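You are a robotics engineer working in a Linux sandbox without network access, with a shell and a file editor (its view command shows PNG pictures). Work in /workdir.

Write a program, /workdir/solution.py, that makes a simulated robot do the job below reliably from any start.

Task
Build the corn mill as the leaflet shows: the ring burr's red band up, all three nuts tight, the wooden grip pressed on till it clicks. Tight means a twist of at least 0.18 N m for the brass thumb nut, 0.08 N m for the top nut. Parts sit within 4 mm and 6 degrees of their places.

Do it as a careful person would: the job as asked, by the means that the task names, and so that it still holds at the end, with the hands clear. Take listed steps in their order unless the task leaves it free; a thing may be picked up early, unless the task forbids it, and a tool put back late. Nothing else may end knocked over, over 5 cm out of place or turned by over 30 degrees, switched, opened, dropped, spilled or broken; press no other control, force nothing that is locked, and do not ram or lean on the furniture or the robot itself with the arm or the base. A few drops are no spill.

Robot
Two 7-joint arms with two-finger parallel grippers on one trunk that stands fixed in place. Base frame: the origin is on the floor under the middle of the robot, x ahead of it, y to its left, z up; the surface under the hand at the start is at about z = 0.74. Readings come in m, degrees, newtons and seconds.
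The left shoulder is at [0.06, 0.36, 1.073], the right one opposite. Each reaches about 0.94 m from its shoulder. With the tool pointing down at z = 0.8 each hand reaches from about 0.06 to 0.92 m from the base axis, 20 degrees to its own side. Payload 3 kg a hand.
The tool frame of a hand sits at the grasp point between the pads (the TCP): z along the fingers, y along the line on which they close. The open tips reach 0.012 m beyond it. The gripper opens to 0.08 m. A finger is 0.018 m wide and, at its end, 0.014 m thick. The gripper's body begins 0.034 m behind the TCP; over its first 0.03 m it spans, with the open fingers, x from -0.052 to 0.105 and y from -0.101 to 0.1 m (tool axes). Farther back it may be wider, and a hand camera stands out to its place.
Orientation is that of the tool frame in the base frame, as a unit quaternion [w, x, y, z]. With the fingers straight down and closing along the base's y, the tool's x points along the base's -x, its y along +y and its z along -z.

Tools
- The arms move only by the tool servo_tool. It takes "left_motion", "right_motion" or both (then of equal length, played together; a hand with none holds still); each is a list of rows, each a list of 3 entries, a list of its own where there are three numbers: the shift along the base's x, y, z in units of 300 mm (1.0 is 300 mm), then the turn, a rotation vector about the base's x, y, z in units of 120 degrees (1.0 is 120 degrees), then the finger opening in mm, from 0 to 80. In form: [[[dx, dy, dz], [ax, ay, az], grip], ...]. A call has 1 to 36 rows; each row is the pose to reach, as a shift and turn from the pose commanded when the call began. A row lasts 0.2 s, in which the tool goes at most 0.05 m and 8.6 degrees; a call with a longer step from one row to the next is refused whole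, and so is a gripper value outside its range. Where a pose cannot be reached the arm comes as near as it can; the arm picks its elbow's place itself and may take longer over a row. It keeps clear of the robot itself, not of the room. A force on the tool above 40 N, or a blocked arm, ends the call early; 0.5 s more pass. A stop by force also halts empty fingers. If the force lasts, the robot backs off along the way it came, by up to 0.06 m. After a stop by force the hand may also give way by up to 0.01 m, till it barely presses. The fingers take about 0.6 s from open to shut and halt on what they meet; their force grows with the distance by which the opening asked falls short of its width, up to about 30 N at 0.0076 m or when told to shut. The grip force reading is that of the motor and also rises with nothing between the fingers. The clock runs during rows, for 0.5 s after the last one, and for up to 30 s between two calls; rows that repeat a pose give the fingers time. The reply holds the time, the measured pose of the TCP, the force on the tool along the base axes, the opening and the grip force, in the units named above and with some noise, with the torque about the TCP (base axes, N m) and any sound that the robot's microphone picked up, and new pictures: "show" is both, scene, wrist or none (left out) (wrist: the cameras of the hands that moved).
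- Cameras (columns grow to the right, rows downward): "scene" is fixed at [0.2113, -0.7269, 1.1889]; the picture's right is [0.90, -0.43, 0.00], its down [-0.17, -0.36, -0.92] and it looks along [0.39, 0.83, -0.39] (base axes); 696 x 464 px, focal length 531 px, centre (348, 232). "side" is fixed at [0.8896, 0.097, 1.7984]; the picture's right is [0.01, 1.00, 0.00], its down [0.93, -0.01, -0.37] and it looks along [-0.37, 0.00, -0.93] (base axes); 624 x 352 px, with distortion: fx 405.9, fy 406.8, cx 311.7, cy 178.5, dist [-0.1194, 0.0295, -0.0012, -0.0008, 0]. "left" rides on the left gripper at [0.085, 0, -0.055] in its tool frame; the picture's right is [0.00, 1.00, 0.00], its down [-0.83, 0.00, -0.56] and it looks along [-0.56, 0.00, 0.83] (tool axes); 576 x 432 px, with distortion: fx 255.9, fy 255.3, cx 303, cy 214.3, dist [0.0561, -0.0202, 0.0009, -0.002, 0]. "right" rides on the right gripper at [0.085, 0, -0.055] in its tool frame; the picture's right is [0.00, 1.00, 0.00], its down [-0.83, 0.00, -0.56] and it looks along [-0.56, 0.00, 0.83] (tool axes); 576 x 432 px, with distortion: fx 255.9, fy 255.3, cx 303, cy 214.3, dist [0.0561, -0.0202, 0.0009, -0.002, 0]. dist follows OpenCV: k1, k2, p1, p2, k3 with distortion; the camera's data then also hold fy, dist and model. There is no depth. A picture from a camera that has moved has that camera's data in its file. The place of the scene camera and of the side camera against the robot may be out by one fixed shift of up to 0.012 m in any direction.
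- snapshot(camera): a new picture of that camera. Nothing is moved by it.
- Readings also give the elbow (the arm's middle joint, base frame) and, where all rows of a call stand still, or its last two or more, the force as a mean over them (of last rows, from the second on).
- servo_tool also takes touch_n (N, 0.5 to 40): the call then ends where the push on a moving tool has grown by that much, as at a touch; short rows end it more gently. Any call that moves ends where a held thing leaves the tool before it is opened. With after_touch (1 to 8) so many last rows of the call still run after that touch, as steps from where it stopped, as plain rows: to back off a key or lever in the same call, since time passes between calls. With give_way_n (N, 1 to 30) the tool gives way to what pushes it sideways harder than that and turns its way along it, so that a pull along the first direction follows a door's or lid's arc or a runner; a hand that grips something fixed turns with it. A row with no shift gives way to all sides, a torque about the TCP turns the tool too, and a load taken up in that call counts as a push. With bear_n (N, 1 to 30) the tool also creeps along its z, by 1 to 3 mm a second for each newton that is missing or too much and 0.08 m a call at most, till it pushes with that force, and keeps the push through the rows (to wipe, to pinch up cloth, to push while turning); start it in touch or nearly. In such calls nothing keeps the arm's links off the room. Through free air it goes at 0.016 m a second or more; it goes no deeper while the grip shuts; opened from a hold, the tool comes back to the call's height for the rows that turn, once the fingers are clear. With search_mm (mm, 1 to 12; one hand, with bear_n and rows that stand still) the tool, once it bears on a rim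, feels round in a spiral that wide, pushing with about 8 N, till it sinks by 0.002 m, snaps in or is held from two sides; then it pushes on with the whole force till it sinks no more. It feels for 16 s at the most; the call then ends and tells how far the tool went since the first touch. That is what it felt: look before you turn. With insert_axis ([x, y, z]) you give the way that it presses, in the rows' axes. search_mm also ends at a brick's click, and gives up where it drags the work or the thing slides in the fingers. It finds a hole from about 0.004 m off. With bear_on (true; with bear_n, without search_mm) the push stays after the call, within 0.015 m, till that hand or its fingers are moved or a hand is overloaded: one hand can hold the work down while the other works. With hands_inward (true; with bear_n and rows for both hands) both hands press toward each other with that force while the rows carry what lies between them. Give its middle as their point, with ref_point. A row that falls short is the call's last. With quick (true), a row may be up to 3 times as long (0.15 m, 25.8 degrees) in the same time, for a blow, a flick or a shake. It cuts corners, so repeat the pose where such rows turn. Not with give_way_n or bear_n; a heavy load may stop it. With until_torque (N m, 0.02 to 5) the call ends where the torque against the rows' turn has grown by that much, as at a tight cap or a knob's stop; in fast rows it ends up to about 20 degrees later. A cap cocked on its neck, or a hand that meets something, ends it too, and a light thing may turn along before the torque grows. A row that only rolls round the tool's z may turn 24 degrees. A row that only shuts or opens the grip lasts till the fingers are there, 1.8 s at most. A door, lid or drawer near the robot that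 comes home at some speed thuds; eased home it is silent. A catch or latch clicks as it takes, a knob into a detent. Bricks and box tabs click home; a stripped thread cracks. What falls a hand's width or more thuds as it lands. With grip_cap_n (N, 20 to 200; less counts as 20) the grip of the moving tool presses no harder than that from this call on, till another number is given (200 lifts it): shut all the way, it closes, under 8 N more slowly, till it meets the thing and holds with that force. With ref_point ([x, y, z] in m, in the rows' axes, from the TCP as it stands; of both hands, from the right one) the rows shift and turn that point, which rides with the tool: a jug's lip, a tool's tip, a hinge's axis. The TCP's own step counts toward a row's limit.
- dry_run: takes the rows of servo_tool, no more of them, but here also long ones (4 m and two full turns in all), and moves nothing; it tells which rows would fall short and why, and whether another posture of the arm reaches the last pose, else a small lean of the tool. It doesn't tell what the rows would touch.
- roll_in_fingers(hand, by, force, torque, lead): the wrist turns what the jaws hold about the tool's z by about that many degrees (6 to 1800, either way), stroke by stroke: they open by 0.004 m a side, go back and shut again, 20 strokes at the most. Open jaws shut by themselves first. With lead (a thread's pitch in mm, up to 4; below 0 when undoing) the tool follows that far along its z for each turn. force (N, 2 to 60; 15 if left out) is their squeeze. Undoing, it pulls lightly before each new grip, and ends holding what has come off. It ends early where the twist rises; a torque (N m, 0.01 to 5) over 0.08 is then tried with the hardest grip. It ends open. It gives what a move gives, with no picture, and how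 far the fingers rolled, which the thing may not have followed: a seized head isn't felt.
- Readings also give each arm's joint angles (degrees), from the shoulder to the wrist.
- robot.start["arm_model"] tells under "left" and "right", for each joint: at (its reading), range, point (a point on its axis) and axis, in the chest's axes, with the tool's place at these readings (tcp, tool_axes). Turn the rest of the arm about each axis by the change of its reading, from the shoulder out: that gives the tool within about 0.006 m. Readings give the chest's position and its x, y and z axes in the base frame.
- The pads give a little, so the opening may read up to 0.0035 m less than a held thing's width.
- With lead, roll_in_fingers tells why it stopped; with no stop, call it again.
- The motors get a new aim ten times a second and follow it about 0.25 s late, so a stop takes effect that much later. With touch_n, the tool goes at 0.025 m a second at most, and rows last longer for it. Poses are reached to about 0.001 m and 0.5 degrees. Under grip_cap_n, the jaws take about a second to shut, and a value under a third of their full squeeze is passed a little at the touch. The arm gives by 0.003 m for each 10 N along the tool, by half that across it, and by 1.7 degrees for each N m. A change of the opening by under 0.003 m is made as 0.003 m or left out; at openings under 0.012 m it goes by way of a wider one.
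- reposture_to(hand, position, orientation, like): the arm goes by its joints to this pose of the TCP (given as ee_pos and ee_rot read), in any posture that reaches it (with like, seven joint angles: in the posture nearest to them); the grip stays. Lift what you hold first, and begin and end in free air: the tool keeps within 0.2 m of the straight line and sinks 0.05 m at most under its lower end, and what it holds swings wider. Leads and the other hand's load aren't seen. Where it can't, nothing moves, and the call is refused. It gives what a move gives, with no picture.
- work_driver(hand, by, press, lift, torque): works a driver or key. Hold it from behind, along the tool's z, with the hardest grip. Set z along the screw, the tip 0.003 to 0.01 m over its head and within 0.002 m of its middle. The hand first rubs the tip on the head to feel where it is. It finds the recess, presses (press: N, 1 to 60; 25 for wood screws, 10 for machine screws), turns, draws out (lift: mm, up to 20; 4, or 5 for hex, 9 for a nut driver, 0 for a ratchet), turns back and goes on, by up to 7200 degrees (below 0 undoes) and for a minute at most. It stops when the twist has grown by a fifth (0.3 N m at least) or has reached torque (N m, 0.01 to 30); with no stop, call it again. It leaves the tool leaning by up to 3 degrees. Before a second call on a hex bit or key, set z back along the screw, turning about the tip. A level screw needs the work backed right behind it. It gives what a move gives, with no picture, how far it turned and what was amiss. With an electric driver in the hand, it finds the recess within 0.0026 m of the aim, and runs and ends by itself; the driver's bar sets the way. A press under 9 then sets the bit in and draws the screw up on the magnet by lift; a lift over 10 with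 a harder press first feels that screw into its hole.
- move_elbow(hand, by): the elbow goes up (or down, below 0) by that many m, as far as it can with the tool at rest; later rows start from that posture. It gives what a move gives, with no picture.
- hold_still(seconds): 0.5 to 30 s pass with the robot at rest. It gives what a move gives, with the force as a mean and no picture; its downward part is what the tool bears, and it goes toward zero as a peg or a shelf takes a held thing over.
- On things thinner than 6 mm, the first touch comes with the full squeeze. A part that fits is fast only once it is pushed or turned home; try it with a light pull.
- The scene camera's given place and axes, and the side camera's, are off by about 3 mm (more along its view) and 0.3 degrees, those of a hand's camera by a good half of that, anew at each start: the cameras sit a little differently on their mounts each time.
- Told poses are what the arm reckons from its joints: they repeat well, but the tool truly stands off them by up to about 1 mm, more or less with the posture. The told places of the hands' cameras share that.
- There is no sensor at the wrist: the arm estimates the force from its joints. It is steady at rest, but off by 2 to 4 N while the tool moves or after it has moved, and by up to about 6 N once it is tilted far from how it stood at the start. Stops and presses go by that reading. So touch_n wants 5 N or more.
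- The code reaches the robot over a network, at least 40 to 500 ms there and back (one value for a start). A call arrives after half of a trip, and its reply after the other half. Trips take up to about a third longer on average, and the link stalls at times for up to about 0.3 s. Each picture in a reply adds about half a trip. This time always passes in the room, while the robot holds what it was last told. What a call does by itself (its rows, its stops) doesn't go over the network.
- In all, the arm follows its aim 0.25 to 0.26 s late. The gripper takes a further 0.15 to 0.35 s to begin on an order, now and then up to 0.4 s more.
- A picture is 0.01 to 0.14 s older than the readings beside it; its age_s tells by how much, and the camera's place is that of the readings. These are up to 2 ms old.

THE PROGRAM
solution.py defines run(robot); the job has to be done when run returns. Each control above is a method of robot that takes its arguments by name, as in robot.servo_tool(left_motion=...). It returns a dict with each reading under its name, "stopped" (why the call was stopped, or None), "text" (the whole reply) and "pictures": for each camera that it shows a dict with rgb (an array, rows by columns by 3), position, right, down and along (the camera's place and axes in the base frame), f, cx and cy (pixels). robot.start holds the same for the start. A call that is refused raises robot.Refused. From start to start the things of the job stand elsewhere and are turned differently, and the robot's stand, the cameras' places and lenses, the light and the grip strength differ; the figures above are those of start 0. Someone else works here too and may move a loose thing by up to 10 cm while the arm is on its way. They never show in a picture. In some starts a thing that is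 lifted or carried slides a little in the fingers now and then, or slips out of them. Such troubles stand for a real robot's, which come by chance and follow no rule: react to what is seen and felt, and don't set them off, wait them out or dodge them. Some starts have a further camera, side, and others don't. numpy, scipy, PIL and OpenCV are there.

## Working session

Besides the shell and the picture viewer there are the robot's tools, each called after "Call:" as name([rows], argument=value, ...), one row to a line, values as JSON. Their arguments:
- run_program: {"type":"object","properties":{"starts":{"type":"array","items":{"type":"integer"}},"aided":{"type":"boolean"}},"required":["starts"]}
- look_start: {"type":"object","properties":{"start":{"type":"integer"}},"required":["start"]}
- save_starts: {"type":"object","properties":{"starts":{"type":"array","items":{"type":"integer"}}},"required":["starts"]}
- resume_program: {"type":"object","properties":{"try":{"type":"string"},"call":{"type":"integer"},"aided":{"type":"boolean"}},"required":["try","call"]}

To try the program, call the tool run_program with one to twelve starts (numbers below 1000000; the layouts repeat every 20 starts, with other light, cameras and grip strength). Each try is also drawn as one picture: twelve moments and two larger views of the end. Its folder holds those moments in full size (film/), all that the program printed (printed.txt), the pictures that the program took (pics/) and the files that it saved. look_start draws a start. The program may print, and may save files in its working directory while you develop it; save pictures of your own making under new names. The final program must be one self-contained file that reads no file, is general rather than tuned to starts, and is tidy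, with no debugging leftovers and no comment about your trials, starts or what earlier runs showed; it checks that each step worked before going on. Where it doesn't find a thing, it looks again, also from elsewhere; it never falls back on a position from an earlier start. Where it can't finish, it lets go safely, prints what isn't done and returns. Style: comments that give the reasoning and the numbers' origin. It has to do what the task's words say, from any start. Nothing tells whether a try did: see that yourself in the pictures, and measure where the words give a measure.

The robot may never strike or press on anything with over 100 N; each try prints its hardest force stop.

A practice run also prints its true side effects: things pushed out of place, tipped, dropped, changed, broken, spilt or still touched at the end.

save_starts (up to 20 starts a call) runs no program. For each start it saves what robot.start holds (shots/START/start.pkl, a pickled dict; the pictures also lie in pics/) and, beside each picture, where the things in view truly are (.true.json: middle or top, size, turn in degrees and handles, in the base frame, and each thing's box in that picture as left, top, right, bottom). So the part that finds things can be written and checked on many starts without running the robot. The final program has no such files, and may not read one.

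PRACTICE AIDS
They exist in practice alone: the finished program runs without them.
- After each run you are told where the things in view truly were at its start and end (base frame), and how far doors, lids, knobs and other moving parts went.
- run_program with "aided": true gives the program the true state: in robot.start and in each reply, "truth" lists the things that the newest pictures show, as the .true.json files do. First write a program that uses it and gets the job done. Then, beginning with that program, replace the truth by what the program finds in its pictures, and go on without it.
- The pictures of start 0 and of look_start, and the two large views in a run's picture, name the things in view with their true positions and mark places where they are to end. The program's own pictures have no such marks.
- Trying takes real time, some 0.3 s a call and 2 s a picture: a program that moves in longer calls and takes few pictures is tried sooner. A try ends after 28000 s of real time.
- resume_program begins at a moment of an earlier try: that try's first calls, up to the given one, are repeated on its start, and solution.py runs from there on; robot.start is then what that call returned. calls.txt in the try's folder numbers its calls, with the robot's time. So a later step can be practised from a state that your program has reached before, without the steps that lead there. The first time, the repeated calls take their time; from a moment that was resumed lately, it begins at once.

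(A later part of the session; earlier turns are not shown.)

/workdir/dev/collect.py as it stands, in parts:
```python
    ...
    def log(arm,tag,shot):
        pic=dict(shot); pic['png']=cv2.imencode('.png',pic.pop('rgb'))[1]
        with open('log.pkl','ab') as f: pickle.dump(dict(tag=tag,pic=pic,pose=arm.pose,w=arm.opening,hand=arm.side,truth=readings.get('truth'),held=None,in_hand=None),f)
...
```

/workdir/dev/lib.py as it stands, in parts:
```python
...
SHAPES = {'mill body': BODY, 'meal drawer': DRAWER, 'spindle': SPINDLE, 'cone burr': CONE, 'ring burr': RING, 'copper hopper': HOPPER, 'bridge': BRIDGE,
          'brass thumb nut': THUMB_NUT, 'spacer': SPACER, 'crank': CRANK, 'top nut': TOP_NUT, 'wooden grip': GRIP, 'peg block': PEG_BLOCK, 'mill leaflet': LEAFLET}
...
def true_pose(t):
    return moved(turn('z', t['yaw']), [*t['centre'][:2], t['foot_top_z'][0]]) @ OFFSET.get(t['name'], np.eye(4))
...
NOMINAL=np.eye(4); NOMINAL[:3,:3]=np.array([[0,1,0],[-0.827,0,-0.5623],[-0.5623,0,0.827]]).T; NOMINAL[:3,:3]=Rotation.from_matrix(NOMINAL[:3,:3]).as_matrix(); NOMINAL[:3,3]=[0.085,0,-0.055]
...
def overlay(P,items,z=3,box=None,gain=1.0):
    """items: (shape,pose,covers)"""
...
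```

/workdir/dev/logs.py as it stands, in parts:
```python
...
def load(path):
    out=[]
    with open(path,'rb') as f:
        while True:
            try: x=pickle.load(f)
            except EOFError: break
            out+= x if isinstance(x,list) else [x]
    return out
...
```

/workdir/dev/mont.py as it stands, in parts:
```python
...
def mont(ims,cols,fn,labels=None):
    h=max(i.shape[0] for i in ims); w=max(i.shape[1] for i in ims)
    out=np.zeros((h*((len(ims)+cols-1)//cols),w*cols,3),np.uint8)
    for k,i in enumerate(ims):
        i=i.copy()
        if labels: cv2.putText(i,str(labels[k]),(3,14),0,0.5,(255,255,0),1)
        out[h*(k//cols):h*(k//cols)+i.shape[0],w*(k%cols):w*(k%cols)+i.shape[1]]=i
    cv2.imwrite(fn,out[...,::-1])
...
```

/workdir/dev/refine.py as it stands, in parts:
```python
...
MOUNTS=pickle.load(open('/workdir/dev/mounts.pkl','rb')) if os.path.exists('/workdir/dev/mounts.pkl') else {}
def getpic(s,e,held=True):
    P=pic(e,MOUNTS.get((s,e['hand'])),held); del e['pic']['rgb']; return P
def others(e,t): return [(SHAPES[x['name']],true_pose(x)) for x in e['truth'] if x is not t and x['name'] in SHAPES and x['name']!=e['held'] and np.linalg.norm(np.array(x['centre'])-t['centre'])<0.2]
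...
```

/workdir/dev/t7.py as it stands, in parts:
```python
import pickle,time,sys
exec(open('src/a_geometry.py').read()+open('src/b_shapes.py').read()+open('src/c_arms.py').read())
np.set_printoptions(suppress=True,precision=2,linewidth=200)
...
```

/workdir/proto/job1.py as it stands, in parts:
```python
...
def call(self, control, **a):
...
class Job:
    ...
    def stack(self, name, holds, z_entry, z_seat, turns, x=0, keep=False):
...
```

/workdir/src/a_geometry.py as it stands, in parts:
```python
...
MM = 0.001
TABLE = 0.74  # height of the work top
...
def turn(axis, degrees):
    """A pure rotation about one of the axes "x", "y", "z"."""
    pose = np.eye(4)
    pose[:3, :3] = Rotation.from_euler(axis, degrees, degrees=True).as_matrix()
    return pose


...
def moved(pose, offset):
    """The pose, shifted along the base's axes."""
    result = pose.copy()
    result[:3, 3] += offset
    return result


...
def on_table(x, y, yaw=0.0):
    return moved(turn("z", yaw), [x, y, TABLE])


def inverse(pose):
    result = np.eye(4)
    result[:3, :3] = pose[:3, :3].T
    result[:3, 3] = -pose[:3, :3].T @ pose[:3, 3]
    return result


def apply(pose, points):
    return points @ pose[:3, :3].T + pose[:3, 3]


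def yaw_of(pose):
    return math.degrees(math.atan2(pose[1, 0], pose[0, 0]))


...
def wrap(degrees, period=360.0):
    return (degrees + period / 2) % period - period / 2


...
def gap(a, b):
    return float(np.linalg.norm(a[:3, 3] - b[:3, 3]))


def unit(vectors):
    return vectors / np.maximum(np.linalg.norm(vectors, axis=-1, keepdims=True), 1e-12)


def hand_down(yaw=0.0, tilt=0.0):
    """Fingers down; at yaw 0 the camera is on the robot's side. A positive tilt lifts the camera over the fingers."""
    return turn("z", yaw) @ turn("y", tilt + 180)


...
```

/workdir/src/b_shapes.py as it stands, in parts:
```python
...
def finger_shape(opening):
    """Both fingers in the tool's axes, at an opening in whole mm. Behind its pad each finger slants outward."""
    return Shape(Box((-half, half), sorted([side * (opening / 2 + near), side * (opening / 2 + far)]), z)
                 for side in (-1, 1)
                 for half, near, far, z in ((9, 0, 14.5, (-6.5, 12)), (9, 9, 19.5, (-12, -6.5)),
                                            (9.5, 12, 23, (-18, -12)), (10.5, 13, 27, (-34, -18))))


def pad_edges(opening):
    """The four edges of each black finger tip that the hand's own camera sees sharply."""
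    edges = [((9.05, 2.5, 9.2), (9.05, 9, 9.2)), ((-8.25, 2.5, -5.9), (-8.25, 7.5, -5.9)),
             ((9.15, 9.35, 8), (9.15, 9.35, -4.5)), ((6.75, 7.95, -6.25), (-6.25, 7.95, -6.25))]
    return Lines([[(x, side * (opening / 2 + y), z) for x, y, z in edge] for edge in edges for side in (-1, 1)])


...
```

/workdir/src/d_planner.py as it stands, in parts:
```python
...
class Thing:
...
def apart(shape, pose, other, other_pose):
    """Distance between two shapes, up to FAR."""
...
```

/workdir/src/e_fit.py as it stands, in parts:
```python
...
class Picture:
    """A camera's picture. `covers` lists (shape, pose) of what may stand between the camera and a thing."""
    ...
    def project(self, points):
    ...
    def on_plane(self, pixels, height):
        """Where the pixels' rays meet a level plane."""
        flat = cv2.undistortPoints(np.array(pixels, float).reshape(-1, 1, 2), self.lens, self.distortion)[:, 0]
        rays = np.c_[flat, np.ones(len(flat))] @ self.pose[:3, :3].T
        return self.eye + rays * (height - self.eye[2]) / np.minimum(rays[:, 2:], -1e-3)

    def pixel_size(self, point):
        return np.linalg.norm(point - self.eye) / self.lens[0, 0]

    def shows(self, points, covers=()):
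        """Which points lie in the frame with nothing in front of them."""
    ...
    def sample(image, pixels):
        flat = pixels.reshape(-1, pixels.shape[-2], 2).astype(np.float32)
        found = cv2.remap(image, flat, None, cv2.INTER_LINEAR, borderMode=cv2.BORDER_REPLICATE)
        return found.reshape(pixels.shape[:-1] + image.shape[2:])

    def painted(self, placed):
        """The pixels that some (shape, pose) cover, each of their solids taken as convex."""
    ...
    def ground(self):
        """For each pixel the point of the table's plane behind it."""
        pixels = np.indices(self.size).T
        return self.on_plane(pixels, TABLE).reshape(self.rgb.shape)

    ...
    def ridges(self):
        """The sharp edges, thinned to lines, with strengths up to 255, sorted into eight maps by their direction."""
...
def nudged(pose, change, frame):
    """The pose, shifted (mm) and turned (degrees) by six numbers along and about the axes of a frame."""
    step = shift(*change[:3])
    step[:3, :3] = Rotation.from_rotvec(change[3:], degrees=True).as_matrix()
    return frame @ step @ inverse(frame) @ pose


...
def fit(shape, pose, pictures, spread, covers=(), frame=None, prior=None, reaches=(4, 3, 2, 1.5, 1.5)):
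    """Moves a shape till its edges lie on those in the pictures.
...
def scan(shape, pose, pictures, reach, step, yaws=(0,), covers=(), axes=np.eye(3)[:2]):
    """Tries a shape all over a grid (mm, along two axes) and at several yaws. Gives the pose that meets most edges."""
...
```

```bash
cd /workdir && export OMP_NUM_THREADS=1 OPENBLAS_NUM_THREADS=1 && cat > src/f_eyes.py <<'E'


# ---------------------------------------------------------------- finding things

CELL = 5 * MM  # the maps of the table are made of such cells
CELLS = np.stack(np.meshgrid(np.arange(0, 1.3, CELL), np.arange(-1, 1, CELL), TABLE, indexing="ij"), -1)[:, :, 0]
FOUND = 0.3  # the support from which a fit counts; right fits get 0.45 to 0.85
SURE = 0.55  # no wrong fit gets this much


def map_table(pictures):
    """Two maps: where some picture shows the commonest colour before the robot, and where any looks at all."""
    bare, viewed = np.zeros((2, *CELLS.shape[:2]), bool)
    for picture in pictures:
        pixels = picture.project(CELLS)
        seen = ((pixels > 0) & (pixels < picture.size - 1)).all(2)
        seen &= picture.sample(np.float32(picture.painted(picture.covers)), pixels) == 0
        tints = picture.sample(picture.tints, pixels)
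        usual = np.median(tints[seen & (np.abs(CELLS[..., :2] - [0.55, 0]) < [0.2, 0.5]).all(2)], 0)
        bare |= seen & (np.linalg.norm(tints - usual, axis=2) < 0.11)
        viewed |= seen
    return bare, viewed


def find_table(bare, viewed):
    """The low and high corner of the work top, which stands square to the robot: the best run of bare strips."""
    corners = np.array([[0.4, -0.45], [0.7, 0.45]])
    for axis in (1, 0):
        band = (CELLS[..., 1 - axis] > corners[0, 1 - axis]) & (CELLS[..., 1 - axis] < corners[1, 1 - axis])
        share = (bare & band).sum(1 - axis) / np.maximum((viewed & band).sum(1 - axis), 1)
        balance = np.r_[0, np.cumsum(share - 0.3)]
        end = np.argmax(balance - np.minimum.accumulate(balance))
        corners[:, axis] = CELLS[0, 0, axis] + CELL * np.array([np.argmin(balance[:end]), end - 1])
    return corners


def find_leaflet(bare, table):
    """Roughly where the leaflet stands: a patch of its size that is never seen bare, with bare table before it."""
    around = np.stack(np.meshgrid(*[np.arange(-60, 61) * CELL] * 2, 0, indexing="ij"), -1)[:, :, 0]
    allowed = (CELLS[..., 0] < table[1, 0] - 0.12) & ((CELLS[..., :2] > table[0]) & (CELLS[..., :2] < table[1])).all(2)
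    matches = []
    for yaw in range(-135, -44, 3):  # it faces the robot, to be read
        x, y, _ = np.moveaxis(apply(turn("z", -yaw), around) / MM, -1, 0)
        under, near = (abs(x) < 210) & (y > 0) & (y < 120), (abs(x) < 250) & (y > -40) & (y < 80)
        score = cv2.filter2D(np.float32(bare), -1, np.float32(np.where(under, -1, near))) * allowed
        matches.append((score.max(), yaw, tuple(CELLS.reshape(-1, 3)[score.argmax(), :2])))
    _, yaw, place = max(matches)
    return on_table(*place, yaw)


def likeness(tints, tint):
    """How like a tint others are, from 0 to 1. Glare and shade change a colour's depth far more than its hue."""
    depth = math.hypot(*tint)
    along, across = np.moveaxis((tints - tint) @ np.array([[tint[0], -tint[1]], [tint[1], tint[0]]]) / depth, -1, 0)
    return np.exp(-0.5 * ((along / (0.1 + 0.3 * depth)) ** 2 + (across / (0.09 + 0.08 * depth)) ** 2))


class Eyes:
    """The hands' cameras, and the places of the things as they show them."""

    def __init__(self, robot, arms, things):
        self.things = things
        self.table = None  # the low and high corner of the work top
        self.mounts = {}  # each camera's pose in its tool's axes
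        for arm in arms:
            shot = robot.start["pictures"][arm.side]
            told = moved(np.eye(4), shot["position"])
            told[:3, :3] = Rotation.from_matrix(np.array([shot["right"], shot["down"], shot["along"]]).T).as_matrix()
            self.mounts[arm] = inverse(arm.pose) @ told

    def calibrate(self, arm, shots):
        """A camera sits some mm off its told place. Its pictures of its own finger tips tell by how much."""
        pictures, pads = [Picture(shot, self.mounts[arm]) for shot in shots], pad_edges(arm.opening)
        across_sight = np.array([[0, 1, 0], [0.55, 0, 0.83]])
        rough = scan(pads, np.eye(4), pictures, 6, 0.7, axes=across_sight)
        found = fit(pads, rough, pictures, (3, 3, 3, 0, 0, 0), prior=np.eye(4), reaches=(5, 4, 2.5, 1.5, 1.5))
        self.mounts[arm] = inverse(found.pose) @ self.mounts[arm]

    @staticmethod
    def shoot(arm):
        """A picture is up to 0.14 s older than its readings, so the arm first has to be at rest."""
        arm.call("hold_still", seconds=0.5)
        return arm.call("snapshot", camera=arm.side)["pictures"][arm.side]

    def develop(self, arm, shot, pose):
        return Picture(shot, pose @ self.mounts[arm], [(finger_shape(round(arm.opening)), pose)])

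    def look(self, arm):
        shot = self.shoot(arm)
        return self.develop(arm, shot, arm.pose)

    def covers(self, thing, pose):
        """The other things that are near enough to hide a part of this one."""
        return [(t.shape, t.pose) for t in self.things if t is not thing and t.pose is not None and t.tint
                and gap(t.pose, pose) < t.shape.radius + thing.shape.radius + 0.15]

    @staticmethod
    def colour_match(thing, pose, pictures, covers):
        inside = apply(pose, thing.shape.inside)
        seen = [(picture, inside[picture.shows(inside, covers)]) for picture in pictures]
        tints = [picture.sample(picture.tints, picture.project(points)) for picture, points in seen if len(points)]
        return likeness(np.median(np.vstack(tints), 0), thing.tint) if tints else 0.0

    def measure(self, thing, pose, pictures, reach, yaws=(0,)):
        """Fits a thing that stands on the table within `reach` mm of a pose."""
        shape, covers = thing.shape, self.covers(thing, pose)
        probes = apply(pose, shape.inside[::1 + len(shape.inside) // 30])
        views = [picture.shows(probes, covers).mean() / picture.pixel_size(probes.mean(0)) for picture in pictures]
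        pictures = [pictures[index] for index in np.argsort(views)[::-1][:3] if views[index] > 0.3 * max(views)]
        while True:
            pose = scan(shape, pose, pictures[:2], reach, reach / 6, yaws, covers)
            if reach < 12:
                break
            reach, yaws = reach / 3, np.linspace(-1, 1, 5) * np.ptp(yaws) / len(yaws) if len(yaws) > 1 else (0,)
        found = fit(shape, pose, pictures, (5, 5, 0, 0, 0, 5 if thing.symmetry else 0), covers,
                    frame=moved(np.eye(4), apply(pose, shape.middle)))
        found.support *= self.colour_match(thing, found.pose, pictures, covers) ** 0.5
        return found

    def spots(self, thing, pictures):
        """Where the pictures show the thing's colour together with sharp edges, the likeliest places first."""
        found = []
        for picture in pictures:
            known = [(t.shape, t.pose) for t in self.things if t.pose is not None and t.tint]
            on_top = ((picture.ground[..., :2] > self.table[0]) & (picture.ground[..., :2] < self.table[1])).all(2)
            mask = cv2.erode(np.uint8(on_top), np.ones((7, 7))) * ~picture.painted(known + picture.covers)
            size = thing.shape.radius / (picture.eye[2] - TABLE) * picture.lens[0, 0]
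            colour, edges = (cv2.GaussianBlur(cv2.resize(image * mask, None, fx=0.25, fy=0.25,
                                                         interpolation=cv2.INTER_AREA), (0, 0), 0.4 * size / 4)
                             for image in (likeness(picture.tints, thing.tint), picture.ridges.max(0) / 255))
            weight = colour * np.sqrt(edges * size)
            peaks = np.argwhere((weight == ndimage.maximum_filter(weight, size / 4 + 2)) & (weight > 0.15))
            if len(peaks):
                places = picture.on_plane(peaks[:, ::-1] * 4 + 1.5, TABLE + thing.shape.middle[2])
                found += zip(weight[tuple(peaks.T)], places)
        kept = []
        for _, place in sorted(found, key=lambda spot: -spot[0]):
            if all(np.linalg.norm(place - other) > 0.4 * thing.shape.radius + 5 * MM for other in kept):
                kept.append(place)
        return kept

    def is_vacant(self, thing, pose):
        return all(apart(thing.shape, pose, t.shape, t.pose) > -1 * MM and gap(pose, t.pose) > 12 * MM
                   for t in self.things if t is not thing and t.pose is not None)

    def search(self, wanted, pictures, tries=6):
        """Gives things a place on the table. A sure match is taken at once; doubtful ones compete at the end."""
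        doubtful = []
        for thing in wanted:
            shape = thing.shape
            yaws = np.arange(0, thing.symmetry, 7.5) if thing.symmetry else (0,)
            for place in self.spots(thing, pictures)[:tries]:
                pose = moved(np.eye(4), place - shape.middle)
                found = self.measure(thing, pose, pictures, 0.4 * shape.radius / MM + 6, yaws)
                if found.support > FOUND and found.points > 12 and self.is_vacant(thing, found.pose):
                    doubtful.append((found, thing))
                    if found.support > SURE:
                        thing.pose = found.pose
                        break
        for found, thing in sorted(doubtful, key=lambda match: -match[0].support):
            if thing.pose is None and self.is_vacant(thing, found.pose):
                thing.pose = found.pose
E
cat > dev/surveys.py <<'E'
from refine import *
import time
KIT=[('mill leaflet',(0.07,-0.10),360),('mill body',(0.34,-0.28),360),('meal drawer',(0.27,-0.42),360),('peg block',(0.24,-0.35),90),('copper hopper',(0.52,-0.45),0),('bridge',(-0.22,-0.21),180),('crank',(0.86,-0.13),360),
 ('brass thumb nut',(0.28,-0.97),0),('brass thumb nut',(0.28,-0.97),0),('wooden grip',(0.26,-0.39),0),('ring burr',(0.03,-0.04),0),('cone burr',(0.01,-0.02),0),('spacer',(0.04,-0.09),0),('top nut',(0.04,-0.05),0)]
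LAY=pickle.load(open('/workdir/dev/layouts.pkl','rb'))
class A: pass
def survey(s):
    E=Eyes.__new__(Eyes); E.mounts={}
    if s<200:
        L=load('/workdir/runs/009_start%d/log.pkl'%s)[:5]; P=[getpic(s,e) for e in L]
    else:
        L=load(glob.glob('/workdir/runs/*_start%d/log.pkl'%s)[0]); P=[]
        L=[e for e in L if e['tag'] in('start','survey')][:6]
        for h in('left','right'):
            a=A(); es=[e for e in L if e['hand']==h]; a.opening=es[0]['w']
            for e in es: rgb(e)
            E.mounts[a]=inverse(es[0]['pose'])@told(es[0]['pic'])
            E.calibrate(a,[e['pic'] for e in es]); P+=[E.develop(a,e['pic'],e['pose']) for e in es[1:]]
    truth=[(n,true_pose(dict(name=n,centre=c,yaw=y,foot_top_z=[.74]))) for n,c,z,y in LAY[s%20]]
    if s%20 in(3,13): truth.append(('mill leaflet',true_pose(dict(name='mill leaflet',centre=[0.85,-0.059] if s%20==3 else [0.906,-0.11],yaw=-88 if s%20==3 else -97,foot_top_z=[.74]))))
    return E,P,truth
if __name__=='__main__':
  for s in map(int,sys.argv[1:]):
    t0=time.time(); E,P,truth=survey(s); 
    things=[Thing(n,SHAPES[n],t,y) for n,t,y in KIT]; E.things=things; bare,viewed=map_table(P); E.table=find_table(bare,viewed); out=[]; tt=[time.time()-t0]
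    M=[]; m0=E.measure
    def measure(t,*a): f=m0(t,*a); M.append((f,t)); return f
    E.measure=measure
    rough=find_leaflet(bare,E.table); things[0].pose=E.measure(things[0],rough,P,20,(-3,0,3)).pose; tt.append(time.time()-t0)
    E.search(things[1:],P); tt.append(time.time()-t0)
    for t in things:
            def err(T): return min([(gap(T,x)/MM,wrap(yaw_of(T)-yaw_of(x),t.symmetry) if t.symmetry else 0) for n,x in truth if n==t.name] or [(0,0)])
            m=[f for f,x in M if x is t]; good=[f.support for f in m if err(f.pose)[0]<8 and abs(err(f.pose)[1])<5]; bad=[f.support for f in m if not(err(f.pose)[0]<8 and abs(err(f.pose)[1])<5)]
            ok=t.pose is not None and err(t.pose)[0]<8 and abs(err(t.pose)[1])<5
            if t is things[0]: out.append('r%.0f'%err(rough)[0])
            out.append('%s%s %.0f%s(%s)'%('' if ok else '**',t.name.split()[-1][:3] if 'burr' not in t.name and 'nut' not in t.name else t.name[:3],100*max(good or [0]),'/%.0f'%(100*max(bad)) if bad else '','-' if t.pose is None else '%.0f'%err(t.pose)[0]))
    print(s,E.table.T.ravel(),np.diff([0]+tt).round(),' '.join(out),flush=True)
E
(python dev/surveys.py 200 201 202 203 204 205 206 207 > /tmp/o1 2>&1 & python dev/surveys.py 208 209 210 212 213 214 216 > /tmp/o2 2>&1; wait); cat /tmp/o1 /tmp/o2
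```

```text
200 [ 0.35  1.04 -0.49  0.74] [ 2.  1. 10.] r2 lea 51(4) bod 66(1) dra 63(1) blo 75(1) hop 63(1) bri 52/8(2) **cra 0/61(77) bra 82(1) bra 72(1) gri 68(1) **rin 0/6(-) con 46/34(0) spa 66(1) top 65(2)
201 [ 0.2   0.9  -0.55  0.69] [ 3.  1. 10.] r4 lea 39(4) bod 60(2) dra 57(1) blo 70(1) hop 56(2) bri 55(4) cra 53(4) bra 69(4) bra 52/22(8) gri 62(4) rin 69(1) con 60/23(1) spa 54/30(1) top 63/37(3)
202 [ 0.2   0.9  -0.65  0.58] [ 1.  1. 10.] r8 **lea 0/33(26) bod 61(1) dra 57(3) blo 67(2) hop 66(4) bri 66(2) cra 63(3) bra 72(3) bra 49/30(2) gri 67(1) rin 67(3) con 77(3) spa 62(3) **top 0/21(-)
203 [ 0.3   0.99 -0.7   0.54] [ 1.  2. 17.] r7 lea 45(5) bod 57(0) dra 45/16(2) blo 53/35(3) hop 60(3) bri 72(1) cra 74(1) bra 58(1) bra 55(6) **gri 0/24(-) rin 59(2) con 40/25(5) spa 59(1) top 55/24(1)
204 [ 0.2   0.9  -0.5   0.74] [ 2.  1. 20.] r6 **lea 0/43(27) bod 50/13(5) dra 57(4) blo 48/21(4) hop 53/11(3) bri 56(2) cra 55(3) bra 53/18(2) bra 53/18(2) gri 45/22(2) rin 56/17(3) con 58(4) spa 59(1) top 50/19(1)
205 [ 0.2   0.9  -0.49  0.74] [ 1.  1. 11.] r6 lea 35(4) bod 65(1) dra 72(1) blo 76(0) hop 62(1) bri 48/36(4) cra 51/4(0) bra 49/27(2) bra 49/27(2) gri 63(4) rin 72(1) con 81(0) spa 59(1) top 76(3)
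206 [ 0.2   0.9  -0.7   0.54] [ 2.  2. 27.] r5 **lea 0/34(24) bod 50/11(4) dra 36/18(6) blo 49/35(5) hop 56/14(4) bri 31/24(4) cra 55(3) bra 57/10(2) bra 38/11(8) **gri 0/26(-) rin 56(5) **con 30/35(-) **spa 36/41(335) top 74/9(3)
207 [ 0.3   0.99 -0.55  0.69] [ 2.  1. 10.] r5 lea 48(7) bod 66(0) dra 62(0) blo 77(1) hop 64(1) bri 73(0) cra 54/7(2) bra 86(0) bra 83(1) gri 73(0) rin 68(1) con 70/23(1) spa 78(0) top 71(0)
208 [ 0.2   0.9  -0.65  0.59] [2. 1. 8.] r3 lea 26(8) bod 64(1) dra 60(1) blo 67(0) hop 63(0) bri 59(1) cra 70(3) bra 63(1) bra 86(1) gri 65(0) rin 69(0) con 74(1) spa 67(1) top 73(0)
209 [ 0.2   0.9  -0.6   0.64] [3. 1. 9.] r3 lea 41(3) bod 59(1) dra 60(2) blo 74(0) hop 52/4(1) bri 59(1) cra 71(1) bra 71(1) bra 76(2) gri 76(1) rin 63(1) con 72(1) spa 65(1) top 79(1)
210 [ 0.2   0.89 -0.6   0.64] [ 2.  1. 10.] r5 **lea 0/36(25) bod 59(2) dra 71(3) blo 57(3) hop 63(2) bri 79(0) cra 53/47(1) bra 70(1) bra 52/29(2) gri 72(1) rin 69(3) con 64/29(3) spa 83(1) top 80/15(1)
212 [ 0.3   0.99 -0.65  0.59] [ 2.  1. 13.] r5 lea 43(3) bod 56(0) dra 56(2) blo 62(2) hop 62(4) bri 75(1) cra 69(0) bra 84(2) bra 80(0) gri 60(1) rin 61(3) con 55(1) spa 77(3) top 80(1)
213 [ 0.35  1.04 -0.65  0.59] [2. 1. 9.] r5 lea 69(4) bod 64(1) dra 56(1) blo 76(2) hop 65(1) bri 71(2) cra 56(2) bra 68(0) bra 66(1) gri 68(1) rin 62(1) con 60/32(1) spa 64(1) top 60(1)
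214 [ 0.2   0.9  -0.6   0.64] [2. 1. 9.] r6 lea 44(0) bod 64(1) dra 66(1) blo 73(0) hop 56(1) bri 65(2) cra 60(3) bra 68(0) bra 35/28(2) gri 69(2) rin 67(1) con 46/29(2) spa 67(1) top 62/20(1)
216 [ 0.2   0.9  -0.6   0.64] [ 1.  1. 24.] r6 lea 38(6) bod 52/7(2) dra 56(2) blo 53/18(3) hop 56/12(5) bri 50/8(4) cra 45/13(1) bra 48/7(5) bra 48/7(4) gri 48/19(6) rin 56/9(2) con 64/24(4) **spa 0/43(-) top 59/4(4)
```

```bash
cd /workdir && export OMP_NUM_THREADS=1 OPENBLAS_NUM_THREADS=1 && cat > /tmp/s3.py <<'E'
import sys; sys.path.insert(0,'dev')
from surveys import *
for s in map(int,sys.argv[1:]):
    E,P,truth=survey(s)
    print(s,[(inverse(NOMINAL)@m)[:3,3].round(4)*1000 for m in E.mounts.values()])
    L=load(glob.glob('/workdir/runs/*_start%d/log.pkl'%s)[0])
    for k,p in enumerate(P):
        rows=[]
        for n,T in truth:
            if n in('spindle','mill leaflet'): continue
            sh=SHAPES[n]; cov=[(SHAPES[a],b) for a,b in truth if b is not T]
            if p.shows(apply(T,sh.inside[::5]),cov).mean()<0.8: continue
            f=fit(sh,scan(sh,T,[p],10,1.2,covers=cov),[p],(5,5,0,0,0,0),cov)
            if f.support>0.45: rows.append(np.r_[T[:2,3],(f.pose-T)[:2,3]*1000,f.support])
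        rows=np.array(rows); A=np.c_[np.ones(len(rows)),rows[:,:2]-p.eye[:2]]; c=np.linalg.lstsq(A,rows[:,2:4],rcond=None)[0]
        print('  ',k,len(rows),'mean',rows[:,2:4].mean(0),'affine',c.T.ravel().round(1),'res',(rows[:,2:4]-A@c).std(0),'sup %.2f'%rows[:,4].mean())
E
(python /tmp/s3.py 206 204 207 > /tmp/o1 2>&1 & python /tmp/s3.py 216 201 202 > /tmp/o2 2>&1; wait); cat /tmp/o1 /tmp/o2
```

```text
206 [array([2.7, 0.3, 1.9]), array([-1.8,  0.8, -0.2])]
   0 7 mean [3.08 4.73] affine [ 1.6 -9.  -3.2  3.2  2.5 -8.3] res [0.39 0.4 ] sup 0.64
   1 3 mean [3.67 4.36] affine [  0.7 -27.7 -12.5   4.1   2.6  -4.2] res [0. 0.] sup 0.61
   2 11 mean [ 1.74 -4.03] affine [ 0.9 -8.2  2.9 -3.3 -6.4 -8. ] res [0.46 0.4 ] sup 0.68
   3 4 mean [ 2.15 -2.29] affine [  1.2 -13.9   3.6  -2.1   0.1  -4. ] res [0.1  0.27] sup 0.74
204 [array([3. , 2.6, 1.8]), array([-0.5,  1.2, -0.3])]
   0 10 mean [1.9  4.09] affine [  2.1 -10.7   3.1   2.4  -5.1  -9.2] res [0.21 0.39] sup 0.72
   1 8 mean [2.46 3.77] affine [ 3.6 -3.8  6.7  2.8 -2.6 -5.2] res [0.1  0.47] sup 0.73
   2 7 mean [-0.19 -1.51] affine [-0.6 -0.3  2.2 -1.6  0.7  0.7] res [0.19 0.39] sup 0.79
   3 5 mean [-0.64 -1.29] affine [-1.   2.3  4.4 -1.7  1.9  4.6] res [0.12 0.41] sup 0.74
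207 [array([ 0.6, -1.9, -0.9]), array([-0.5, -1.1, -1.2])]
   0 8 mean [-0.4   0.26] affine [-0.5  0.5 -0.8 -0.   2.5 -1.2] res [0.26 0.23] sup 0.75
   1 9 mean [ 0.09 -0.16] affine [-0.   1.  -1.1 -0.1  3.6  0.4] res [0.28 0.13] sup 0.78
   2 6 mean [-0.05  0.41] affine [-0.1 -1.   1.1  0.6 -1.9 -0.7] res [0.26 0.57] sup 0.80
   3 7 mean [-0.52  0.62] affine [-0.8 -0.6  2.4  0.6 -1.  -0.4] res [0.47 0.61] sup 0.74
216 [array([-0.8,  1.1,  2. ]), array([-2.1,  0.7,  1.7])]
   0 10 mean [ 0.2  -1.88] affine [ 1.  -3.2  5.2 -3.1 -3.1 -5.9] res [0.15 0.44] sup 0.74
   1 4 mean [ 2.03 -2.12] affine [ 2.4 -0.6  3.  -2.2  7.  -2.6] res [0.11 0.01] sup 0.72
   2 7 mean [ 0.8  -4.52] affine [  0.8  -8.1  -2.3  -2.9   3.1 -11.5] res [0.27 0.51] sup 0.67
   3 5 mean [ 1.95 -4.45] affine [ 1.8 -3.9 -1.9 -4.   6.1 -7.7] res [0.13 0.26] sup 0.73
201 [array([ 0.3,  0.8, -0.7]), array([-2.5,  1.3,  1.8])]
   0 11 mean [ 0.87 -1.39] affine [ 0.4  1.8 -4.2 -0.9  5.5  3. ] res [0.21 0.37] sup 0.71
   1 6 mean [ 0.03 -1.25] affine [-0.1  1.1 -3.1 -1.1  1.4  1. ] res [0.31 0.25] sup 0.69
   2 7 mean [ 1.52 -4.76] affine [  1.6  -9.   -1.7  -2.5   3.5 -10.6] res [0.24 0.51] sup 0.75
   3 3 mean [ 3.   -4.38] affine [ 3.4 -8.2 -5.7 -3.9  8.  -3.2] res [0. 0.] sup 0.70
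202 [array([-3.5, -0.5,  1. ]), array([-0.9, -2.6, -1. ])]
   0 8 mean [ 2.48 -0.88] affine [ 2.  -7.5 -0.2 -2.  -1.5 -6.7] res [0.37 0.29] sup 0.74
   1 3 mean [ 2.93 -2.31] affine [  1.9 -22.4   4.8  -3.1 -20.4   0.1] res [0. 0.] sup 0.77
   2 8 mean [1.76 0.05] affine [ 2.1 -0.8 -3.9  0.3  4.5  1.1] res [0.58 0.26] sup 0.77
   3 3 mean [1.92 0.06] affine [ 1.8 -3.6 -0.7  0.3  2.3 -1.9] res [0. 0.] sup 0.75
```

```bash
cd /workdir && export OMP_NUM_THREADS=1 OPENBLAS_NUM_THREADS=1 && cat > /tmp/s4.py <<'E'
import sys; sys.path.insert(0,'dev')
from refine import *
from scipy.optimize import least_squares
for s in map(int,sys.argv[1:]):
    L=load('/workdir/runs/009_start%d/log.pkl'%s)
    for h in('left','right'):
        obs=[]; es=[e for e in L if e['pic'] and e['hand']==h and e['tag'] in('survey','hover','near','lifted','over')]
        es=[e for e in es if e['tag']=='survey']+[e for e in es if e['tag']!='survey'][::2][:12]
        for k,e in enumerate(es):
            p=getpic(s,e)
            for t in e['truth']:
                if t['name'] not in SHAPES or t['name'] in('spindle','mill leaflet','mill body',e['held']) or t['foot_top_z'][0]>0.7415 or t['tilt']>1: continue
                T=true_pose(t); sh=SHAPES[t['name']]; cov=others(e,t)
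                if gap(T,p.pose)>0.55 or p.shows(apply(T,sh.inside[::5]),cov).mean()<0.85: continue
                f=fit(sh,scan(sh,T,[p],7,1.0,covers=cov),[p],(5,5,0,0,0,1),cov)
                if f.support>0.5: obs.append((k,apply(inverse(e['pose']),apply(T,sh.middle)),p.project(apply(f.pose,sh.middle))))
        if len(obs)<20: continue
        lens=p.lens.copy(); X=np.array([o[1] for o in obs]); U=np.array([o[2] for o in obs]); K=np.array([o[0] for o in obs])
        d=np.linalg.norm(X-NOMINAL[:3,3],axis=1)
        def res(x,withf):
            q=Picture.__new__(Picture); q.pose=nudged(NOMINAL,x[:6],NOMINAL); q.eye=q.pose[:3,3]; q.lens=lens.copy(); q.lens[:2,:2]*=1+x[6]/100; q.distortion=p.distortion
            sig=np.hypot(0.3,0.5*256/(d*1000))
            return np.r_[((q.project(X+x[7:].reshape(-1,3)[K]*MM)-U)/sig[:,None]).ravel(),x[7:]/0.4,x[6]/(3 if withf else 1e-3),x[:3]/5,x[3:6]/1.5]
        for withf in(0,1):
            r=least_squares(res,np.zeros(7+3*len(es)),args=(withf,),loss='soft_l1'); sd=np.sqrt(np.diag(np.linalg.inv(r.jac.T@r.jac)))
            print(s,h[0],len(obs),'t',r.x[:3].round(1),'r',r.x[3:6].round(2),'f%% %.2f'%r.x[6],'cost %.0f'%r.cost,*(('sd',sd[:7].round(2),'pad',((inverse(NOMINAL)@MOUNTS[s,h])[:3,3]/MM).round(1)) if withf else ()),flush=True)
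E
(python /tmp/s4.py 101 103 111 124 135 > /tmp/o1 2>&1 & python /tmp/s4.py 147 157 169 178 199 > /tmp/o2 2>&1; wait); cat /tmp/o1 /tmp/o2
```

```text
101 l 29 t [-0.   0.2 -0.2] r [-0.05  0.24  0.01] f% -0.00 cost 11
101 l 29 t [-0.   0.2 -0.2] r [-0.05  0.24  0.01] f% -0.00 cost 11 sd [0.4  0.44 0.88 0.08 0.07 0.06 0.32] pad [ 0.7 -0.   0.1]
101 r 23 t [0.6 0.2 0.9] r [-0.08 -0.06 -0.01] f% -0.00 cost 7
101 r 23 t [0.7 0.2 1.8] r [-0.08 -0.09 -0.01] f% -0.40 cost 6 sd [0.51 0.43 0.82 0.07 0.08 0.05 0.32] pad [0.4 0.4 0.6]
111 r 22 t [-1.1  1.5  3.6] r [ 0.25 -0.31  0.32] f% -0.00 cost 18
111 r 22 t [-1.3  1.1  4.5] r [ 0.18 -0.31  0.32] f% -0.47 cost 17 sd [0.47 0.51 0.75 0.09 0.09 0.09 0.31] pad [-1.6  0.1  1.8]
124 r 27 t [ 0.4 -0.6  1.5] r [-0.14 -0.24 -0.08] f% 0.00 cost 9
124 r 27 t [ 0.3 -0.6  0.9] r [-0.15 -0.24 -0.08] f% 0.22 cost 8 sd [0.41 0.38 1.06 0.07 0.07 0.05 0.38] pad [-0.2 -0.1  1.3]
135 l 24 t [-0.6  0.9  2. ] r [ 0.06 -0.01 -0.02] f% 0.00 cost 11
135 l 24 t [-0.6  0.9  1.7] r [ 0.06 -0.01 -0.02] f% 0.11 cost 11 sd [0.49 0.37 0.65 0.07 0.09 0.05 0.27] pad [-0.7  0.7  1.3]
135 r 32 t [ 1.3  0.4 -2.8] r [ 0.05 -0.06  0.02] f% 0.00 cost 19
135 r 32 t [ 1.3  0.5 -3.2] r [ 0.06 -0.06  0.02] f% 0.15 cost 19 sd [0.44 0.36 0.65 0.07 0.08 0.05 0.26] pad [ 1.   0.8 -2.5]
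147 l 27 t [ 0.2  0.7 -0.5] r [ 0.08 -0.14 -0.08] f% 0.00 cost 11
147 l 27 t [ 0.2  0.7 -0.6] r [ 0.07 -0.14 -0.08] f% 0.04 cost 11 sd [0.47 0.4  0.71 0.07 0.08 0.05 0.28] pad [-0.3  0.6 -1.6]
169 l 22 t [0.6 1.  1.3] r [-0.02 -0.    0.04] f% 0.00 cost 13
169 l 22 t [0.6 1.1 0.8] r [-0.   -0.01  0.04] f% 0.24 cost 13 sd [0.43 0.45 0.8  0.1  0.08 0.07 0.33] pad [0.2 0.5 0.7]
169 r 33 t [ 1.3  0.6 -1.1] r [ 0.05 -0.13  0.29] f% 0.00 cost 28
169 r 33 t [ 1.3  0.7 -1.6] r [ 0.06 -0.13  0.29] f% 0.19 cost 28 sd [0.48 0.59 0.94 0.08 0.07 0.05 0.32] pad [ 0.8  0.3 -0.9]
178 l 30 t [ 0.5 -1.  -2.2] r [-0.11  0.04 -0.13] f% 0.00 cost 10
178 l 30 t [ 0.6 -1.  -2.3] r [-0.11  0.03 -0.13] f% 0.06 cost 10 sd [0.41 0.38 0.63 0.08 0.08 0.05 0.27] pad [ 1.4 -0.5 -1.3]
199 l 31 t [0.3 1.  0.9] r [ 0.22 -0.08  0.03] f% -0.00 cost 11
199 l 31 t [0.3 1.  1. ] r [ 0.22 -0.08  0.03] f% -0.03 cost 11 sd [0.35 0.37 0.68 0.08 0.06 0.06 0.26] pad [0.2 0.1 1.2]
```

```bash
cd /workdir && export OMP_NUM_THREADS=1 OPENBLAS_NUM_THREADS=1 && cat > /tmp/s5.py <<'E'
import sys; sys.path.insert(0,'dev')
from surveys import *
for s in (101,111,135,178):
    L=load('/workdir/runs/009_start%d/log.pkl'%s)[:5]; E=Eyes.__new__(Eyes); E.mounts={}
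    for h in('left','right'):
        a=A(); es=[e for e in L if e['hand']==h]; a.opening=es[0]['w']
        for e in es: rgb(e)
        E.mounts[a]=NOMINAL; E.calibrate(a,[e['pic'] for e in es]); print(s,h,(inverse(NOMINAL)@E.mounts[a])[:3,3]/MM,(inverse(NOMINAL)@MOUNTS[s,h])[:3,3]/MM)
s=206
L=load(glob.glob('/workdir/runs/*_start%d/log.pkl'%s)[0]); ims=[]
for e in L:
    rgb(e); P=Picture(e['pic'],NOMINAL); pads=pad_edges(e['w']); print(e['hand'],e['w'],e['pic']['age_s'],(inverse(e['pose'])@told(e['pic']))[:3,3]/MM,[e['pic'][k] for k in('f','cx','cy')],end=' ')
    r=scan(pads,np.eye(4),[P],6,0.7,axes=np.array([[0,1,0],[.55,0,.83]])); f=fit(pads,r,[P],(3,3,3,0,0,0),prior=np.eye(4),reaches=(5,4,2.5,1.5,1.5)); print(f.pose[:3,3]/MM,f.support)
    ims.append(overlay(P,[(pads,f.pose,[])],2)[200:400])
mont(ims,2,'v/a.png')
E
python /tmp/s5.py
```

```text
101 left [0.73 0.04 0.17] [ 0.66 -0.01  0.09]
101 right [0.43 0.41 0.65] [0.41 0.37 0.6 ]
111 left [0.72 1.7  0.65] [0.69 1.73 0.57]
111 right [-1.64  0.09  1.81] [-1.6   0.07  1.83]
135 left [-0.71  0.71  1.35] [-0.69  0.68  1.31]
135 right [ 1.06  0.93 -2.44] [ 1.03  0.84 -2.51]
178 left [-1.63  0.71  1.26] [ 1.43 -0.49 -1.29]
178 right [-0.37 -0.31 -2.62] [-0.31 -0.28 -2.52]
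left 80.19999999999999 0.03 [ 85.09  -1.1  -54.47] [255.9, 303.0, 214.3] [-1.11  0.6   0.29] 0.5702258742135512
right 80.19999999999999 0.036 [ 84.9   0.1 -54.7] [255.9, 303.0, 214.3] [0.51 1.89 0.76] 0.5012086944057788
left 80.19999999999999 0.044 [ 84.6   -1.2  -54.34] [255.9, 303.0, 214.3] [-2.36 -0.22  1.14] 0.9753333944829736
right 80.19999999999999 0.019 [ 85.11   0.12 -54.77] [255.9, 303.0, 214.3] [ 0.68 -2.89  0.49] 0.5737837736492163
left 80.19999999999999 0.025 [ 85.08  -1.12 -54.32] [255.9, 303.0, 214.3] [-2.41 -0.24  1.16] 0.9061510571498828
right 80.19999999999999 0.04 [ 85.25   0.16 -54.99] [255.9, 303.0, 214.3] [ 0.61 -2.85  0.52] 0.5606624759827147
```

```bash
cd /workdir && export OMP_NUM_THREADS=1 OPENBLAS_NUM_THREADS=1 && python - <<'E'
s=open('src/f_eyes.py').read()
old=s[s.index('        across_sight = np.array'):s.index('    @staticmethod\n    def shoot')]
new='''        sight = unit(pads.middle - pictures[0].eye)
        starts = [scan(pads, moved(np.eye(4), depth * MM * sight), pictures, 6, 0.5, axes=across(sight))
                  for depth in np.arange(-6, 6.1, 1.5)]
        found = max((fit(pads, start, pictures, (4, 4, 4, 0, 0, 0), prior=np.eye(4), reaches=(2, 1.5, 1.5))
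                     for start in starts), key=lambda found: found.support)
        self.mounts[arm] = inverse(found.pose) @ self.mounts[arm]
        return found

'''
s=s.replace(old,new); open('src/f_eyes.py','w').write(s)
s=open('src/a_geometry.py').read()
s=s.replace('''def hand_down(''','''def across(direction):
    """Two unit vectors at right angles to a direction and to each other."""
    return np.linalg.svd(direction[None])[2][1:]


def hand_down(''')
open('src/a_geometry.py','w').write(s)
E
cat > /tmp/s5.py <<'E'
import sys,time; sys.path.insert(0,'dev')
from surveys import *
for s in map(int,sys.argv[1:]):
    L=load(glob.glob('/workdir/runs/*_start%d/log.pkl'%s)[0])[:6 if s>199 else 5]; E=Eyes.__new__(Eyes); E.mounts={}; out=[]; t0=time.time()
    for h in('left','right'):
        a=A(); es=[e for e in L if e['hand']==h and e['w']>79]; a.opening=es[0]['w']
        for e in es: rgb(e)
        E.mounts[a]=inverse(es[0]['pose'])@told(es[0]['pic']); f=E.calibrate(a,[e['pic'] for e in es]); out+=[(inverse(NOMINAL)@E.mounts[a])[:3,3]/MM,round(f.support,2),(inverse(NOMINAL)@MOUNTS[s,h])[:3,3]/MM if s<200 else '']
    print(s,*out,round(time.time()-t0,1))
E
(python /tmp/s5.py 101 103 111 124 135 147 157 169 178 199 200 201 202 > /tmp/o1 2>&1 & python /tmp/s5.py 203 204 205 206 207 208 209 210 212 213 214 216 > /tmp/o2 2>&1; wait); cat /tmp/o1 /tmp/o2
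```

```text
101 [0.82 0.05 0.16] 0.95 [ 0.66 -0.01  0.09] [0.4  0.41 0.64] 0.93 [0.41 0.37 0.6 ] 2.1
103 [-0.52 -0.45  0.43] 0.97 [-0.47 -0.47  0.47] [0.54 0.08 1.72] 0.93 [0.58 0.12 1.71] 1.7
111 [-1.76  0.09 -3.56] 0.96 [0.69 1.73 0.57] [-1.81  0.04  1.81] 0.88 [-1.6   0.07  1.83] 1.5
124 [ 0.33 -1.33 -0.48] 0.96 [ 0.47 -1.47 -0.43] [-0.4   0.37  1.24] 0.91 [-0.18 -0.1   1.28] 1.4
135 [-0.78  0.61  1.38] 0.93 [-0.69  0.68  1.31] [ 1.29  0.75 -2.38] 0.95 [ 1.03  0.84 -2.51] 1.6
147 [-0.31  0.66 -1.52] 0.93 [-0.29  0.56 -1.58] [-0.65  0.09 -0.37] 0.97 [-0.56 -0.08 -0.36] 1.7
157 [-1.57  1.18  1.53] 0.94 [-1.53  1.03  1.58] [ 0.86 -1.15  2.4 ] 0.83 [ 0.8  -1.44  2.45] 2.1
169 [-0.05  0.61  0.68] 0.93 [0.2  0.48 0.74] [ 0.93  0.47 -0.89] 0.97 [ 0.79  0.32 -0.92] 1.4
178 [ 0.76 -1.09 -2.75] 0.85 [ 1.43 -0.49 -1.29] [-0.28 -0.25 -2.65] 0.95 [-0.31 -0.28 -2.52] 1.6
199 [0.18 0.27 1.19] 0.92 [0.21 0.15 1.18] [-1.52  0.87 -2.27] 0.95 [-1.44  0.81 -2.29] 1.7
200 [1.01 0.21 3.52] 0.94  [ 1.01 -0.19 -2.01] 0.92  2.0
201 [ 0.32  0.81 -0.73] 0.91  [-0.1  -0.25 -2.37] 0.84  1.8
202 [-1.26 -2.21 -3.1 ] 0.95  [-0.91 -2.6  -1.02] 0.94  2.0
203 [ 0.13 -1.64 -3.8 ] 0.94  [-0.93 -0.46 -0.86] 0.93  2.5
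204 [ 0.55  1.22 -2.52] 0.87  [-0.52  1.21 -0.26] 0.96  1.6
205 [ 1.64  0.7  -0.37] 0.95  [-0.08  0.75 -3.75] 0.91  2.2
206 [ 0.32 -1.32 -2.32] 0.95  [ 0.56 -0.84 -4.46] 0.92  1.8
207 [ 0.6  -1.93 -0.87] 0.93  [-0.54 -1.15 -1.21] 0.97  1.8
208 [-0.71 -0.71 -1.81] 0.93  [-0.63  0.43 -2.48] 0.96  2.6
209 [-0.9  -1.09  2.66] 0.93  [-0.07  0.18  0.4 ] 0.93  1.8
210 [ 0.24  1.46 -0.3 ] 0.89  [-2.06  2.22 -3.26] 0.97  1.5
212 [-0.28  1.13 -2.58] 0.91  [-2.02 -1.71  0.23] 0.9  1.5
213 [0.31 0.12 1.84] 0.93  [ 0.17 -0.96 -0.46] 0.95  2.1
214 [-1.59 -0.11 -0.66] 0.96  [-1.17  1.13 -1.28] 0.98  1.8
216 [ 1.6  -0.6  -2.05] 0.95  [ 0.34 -0.84 -2.57] 0.86  2.0
```

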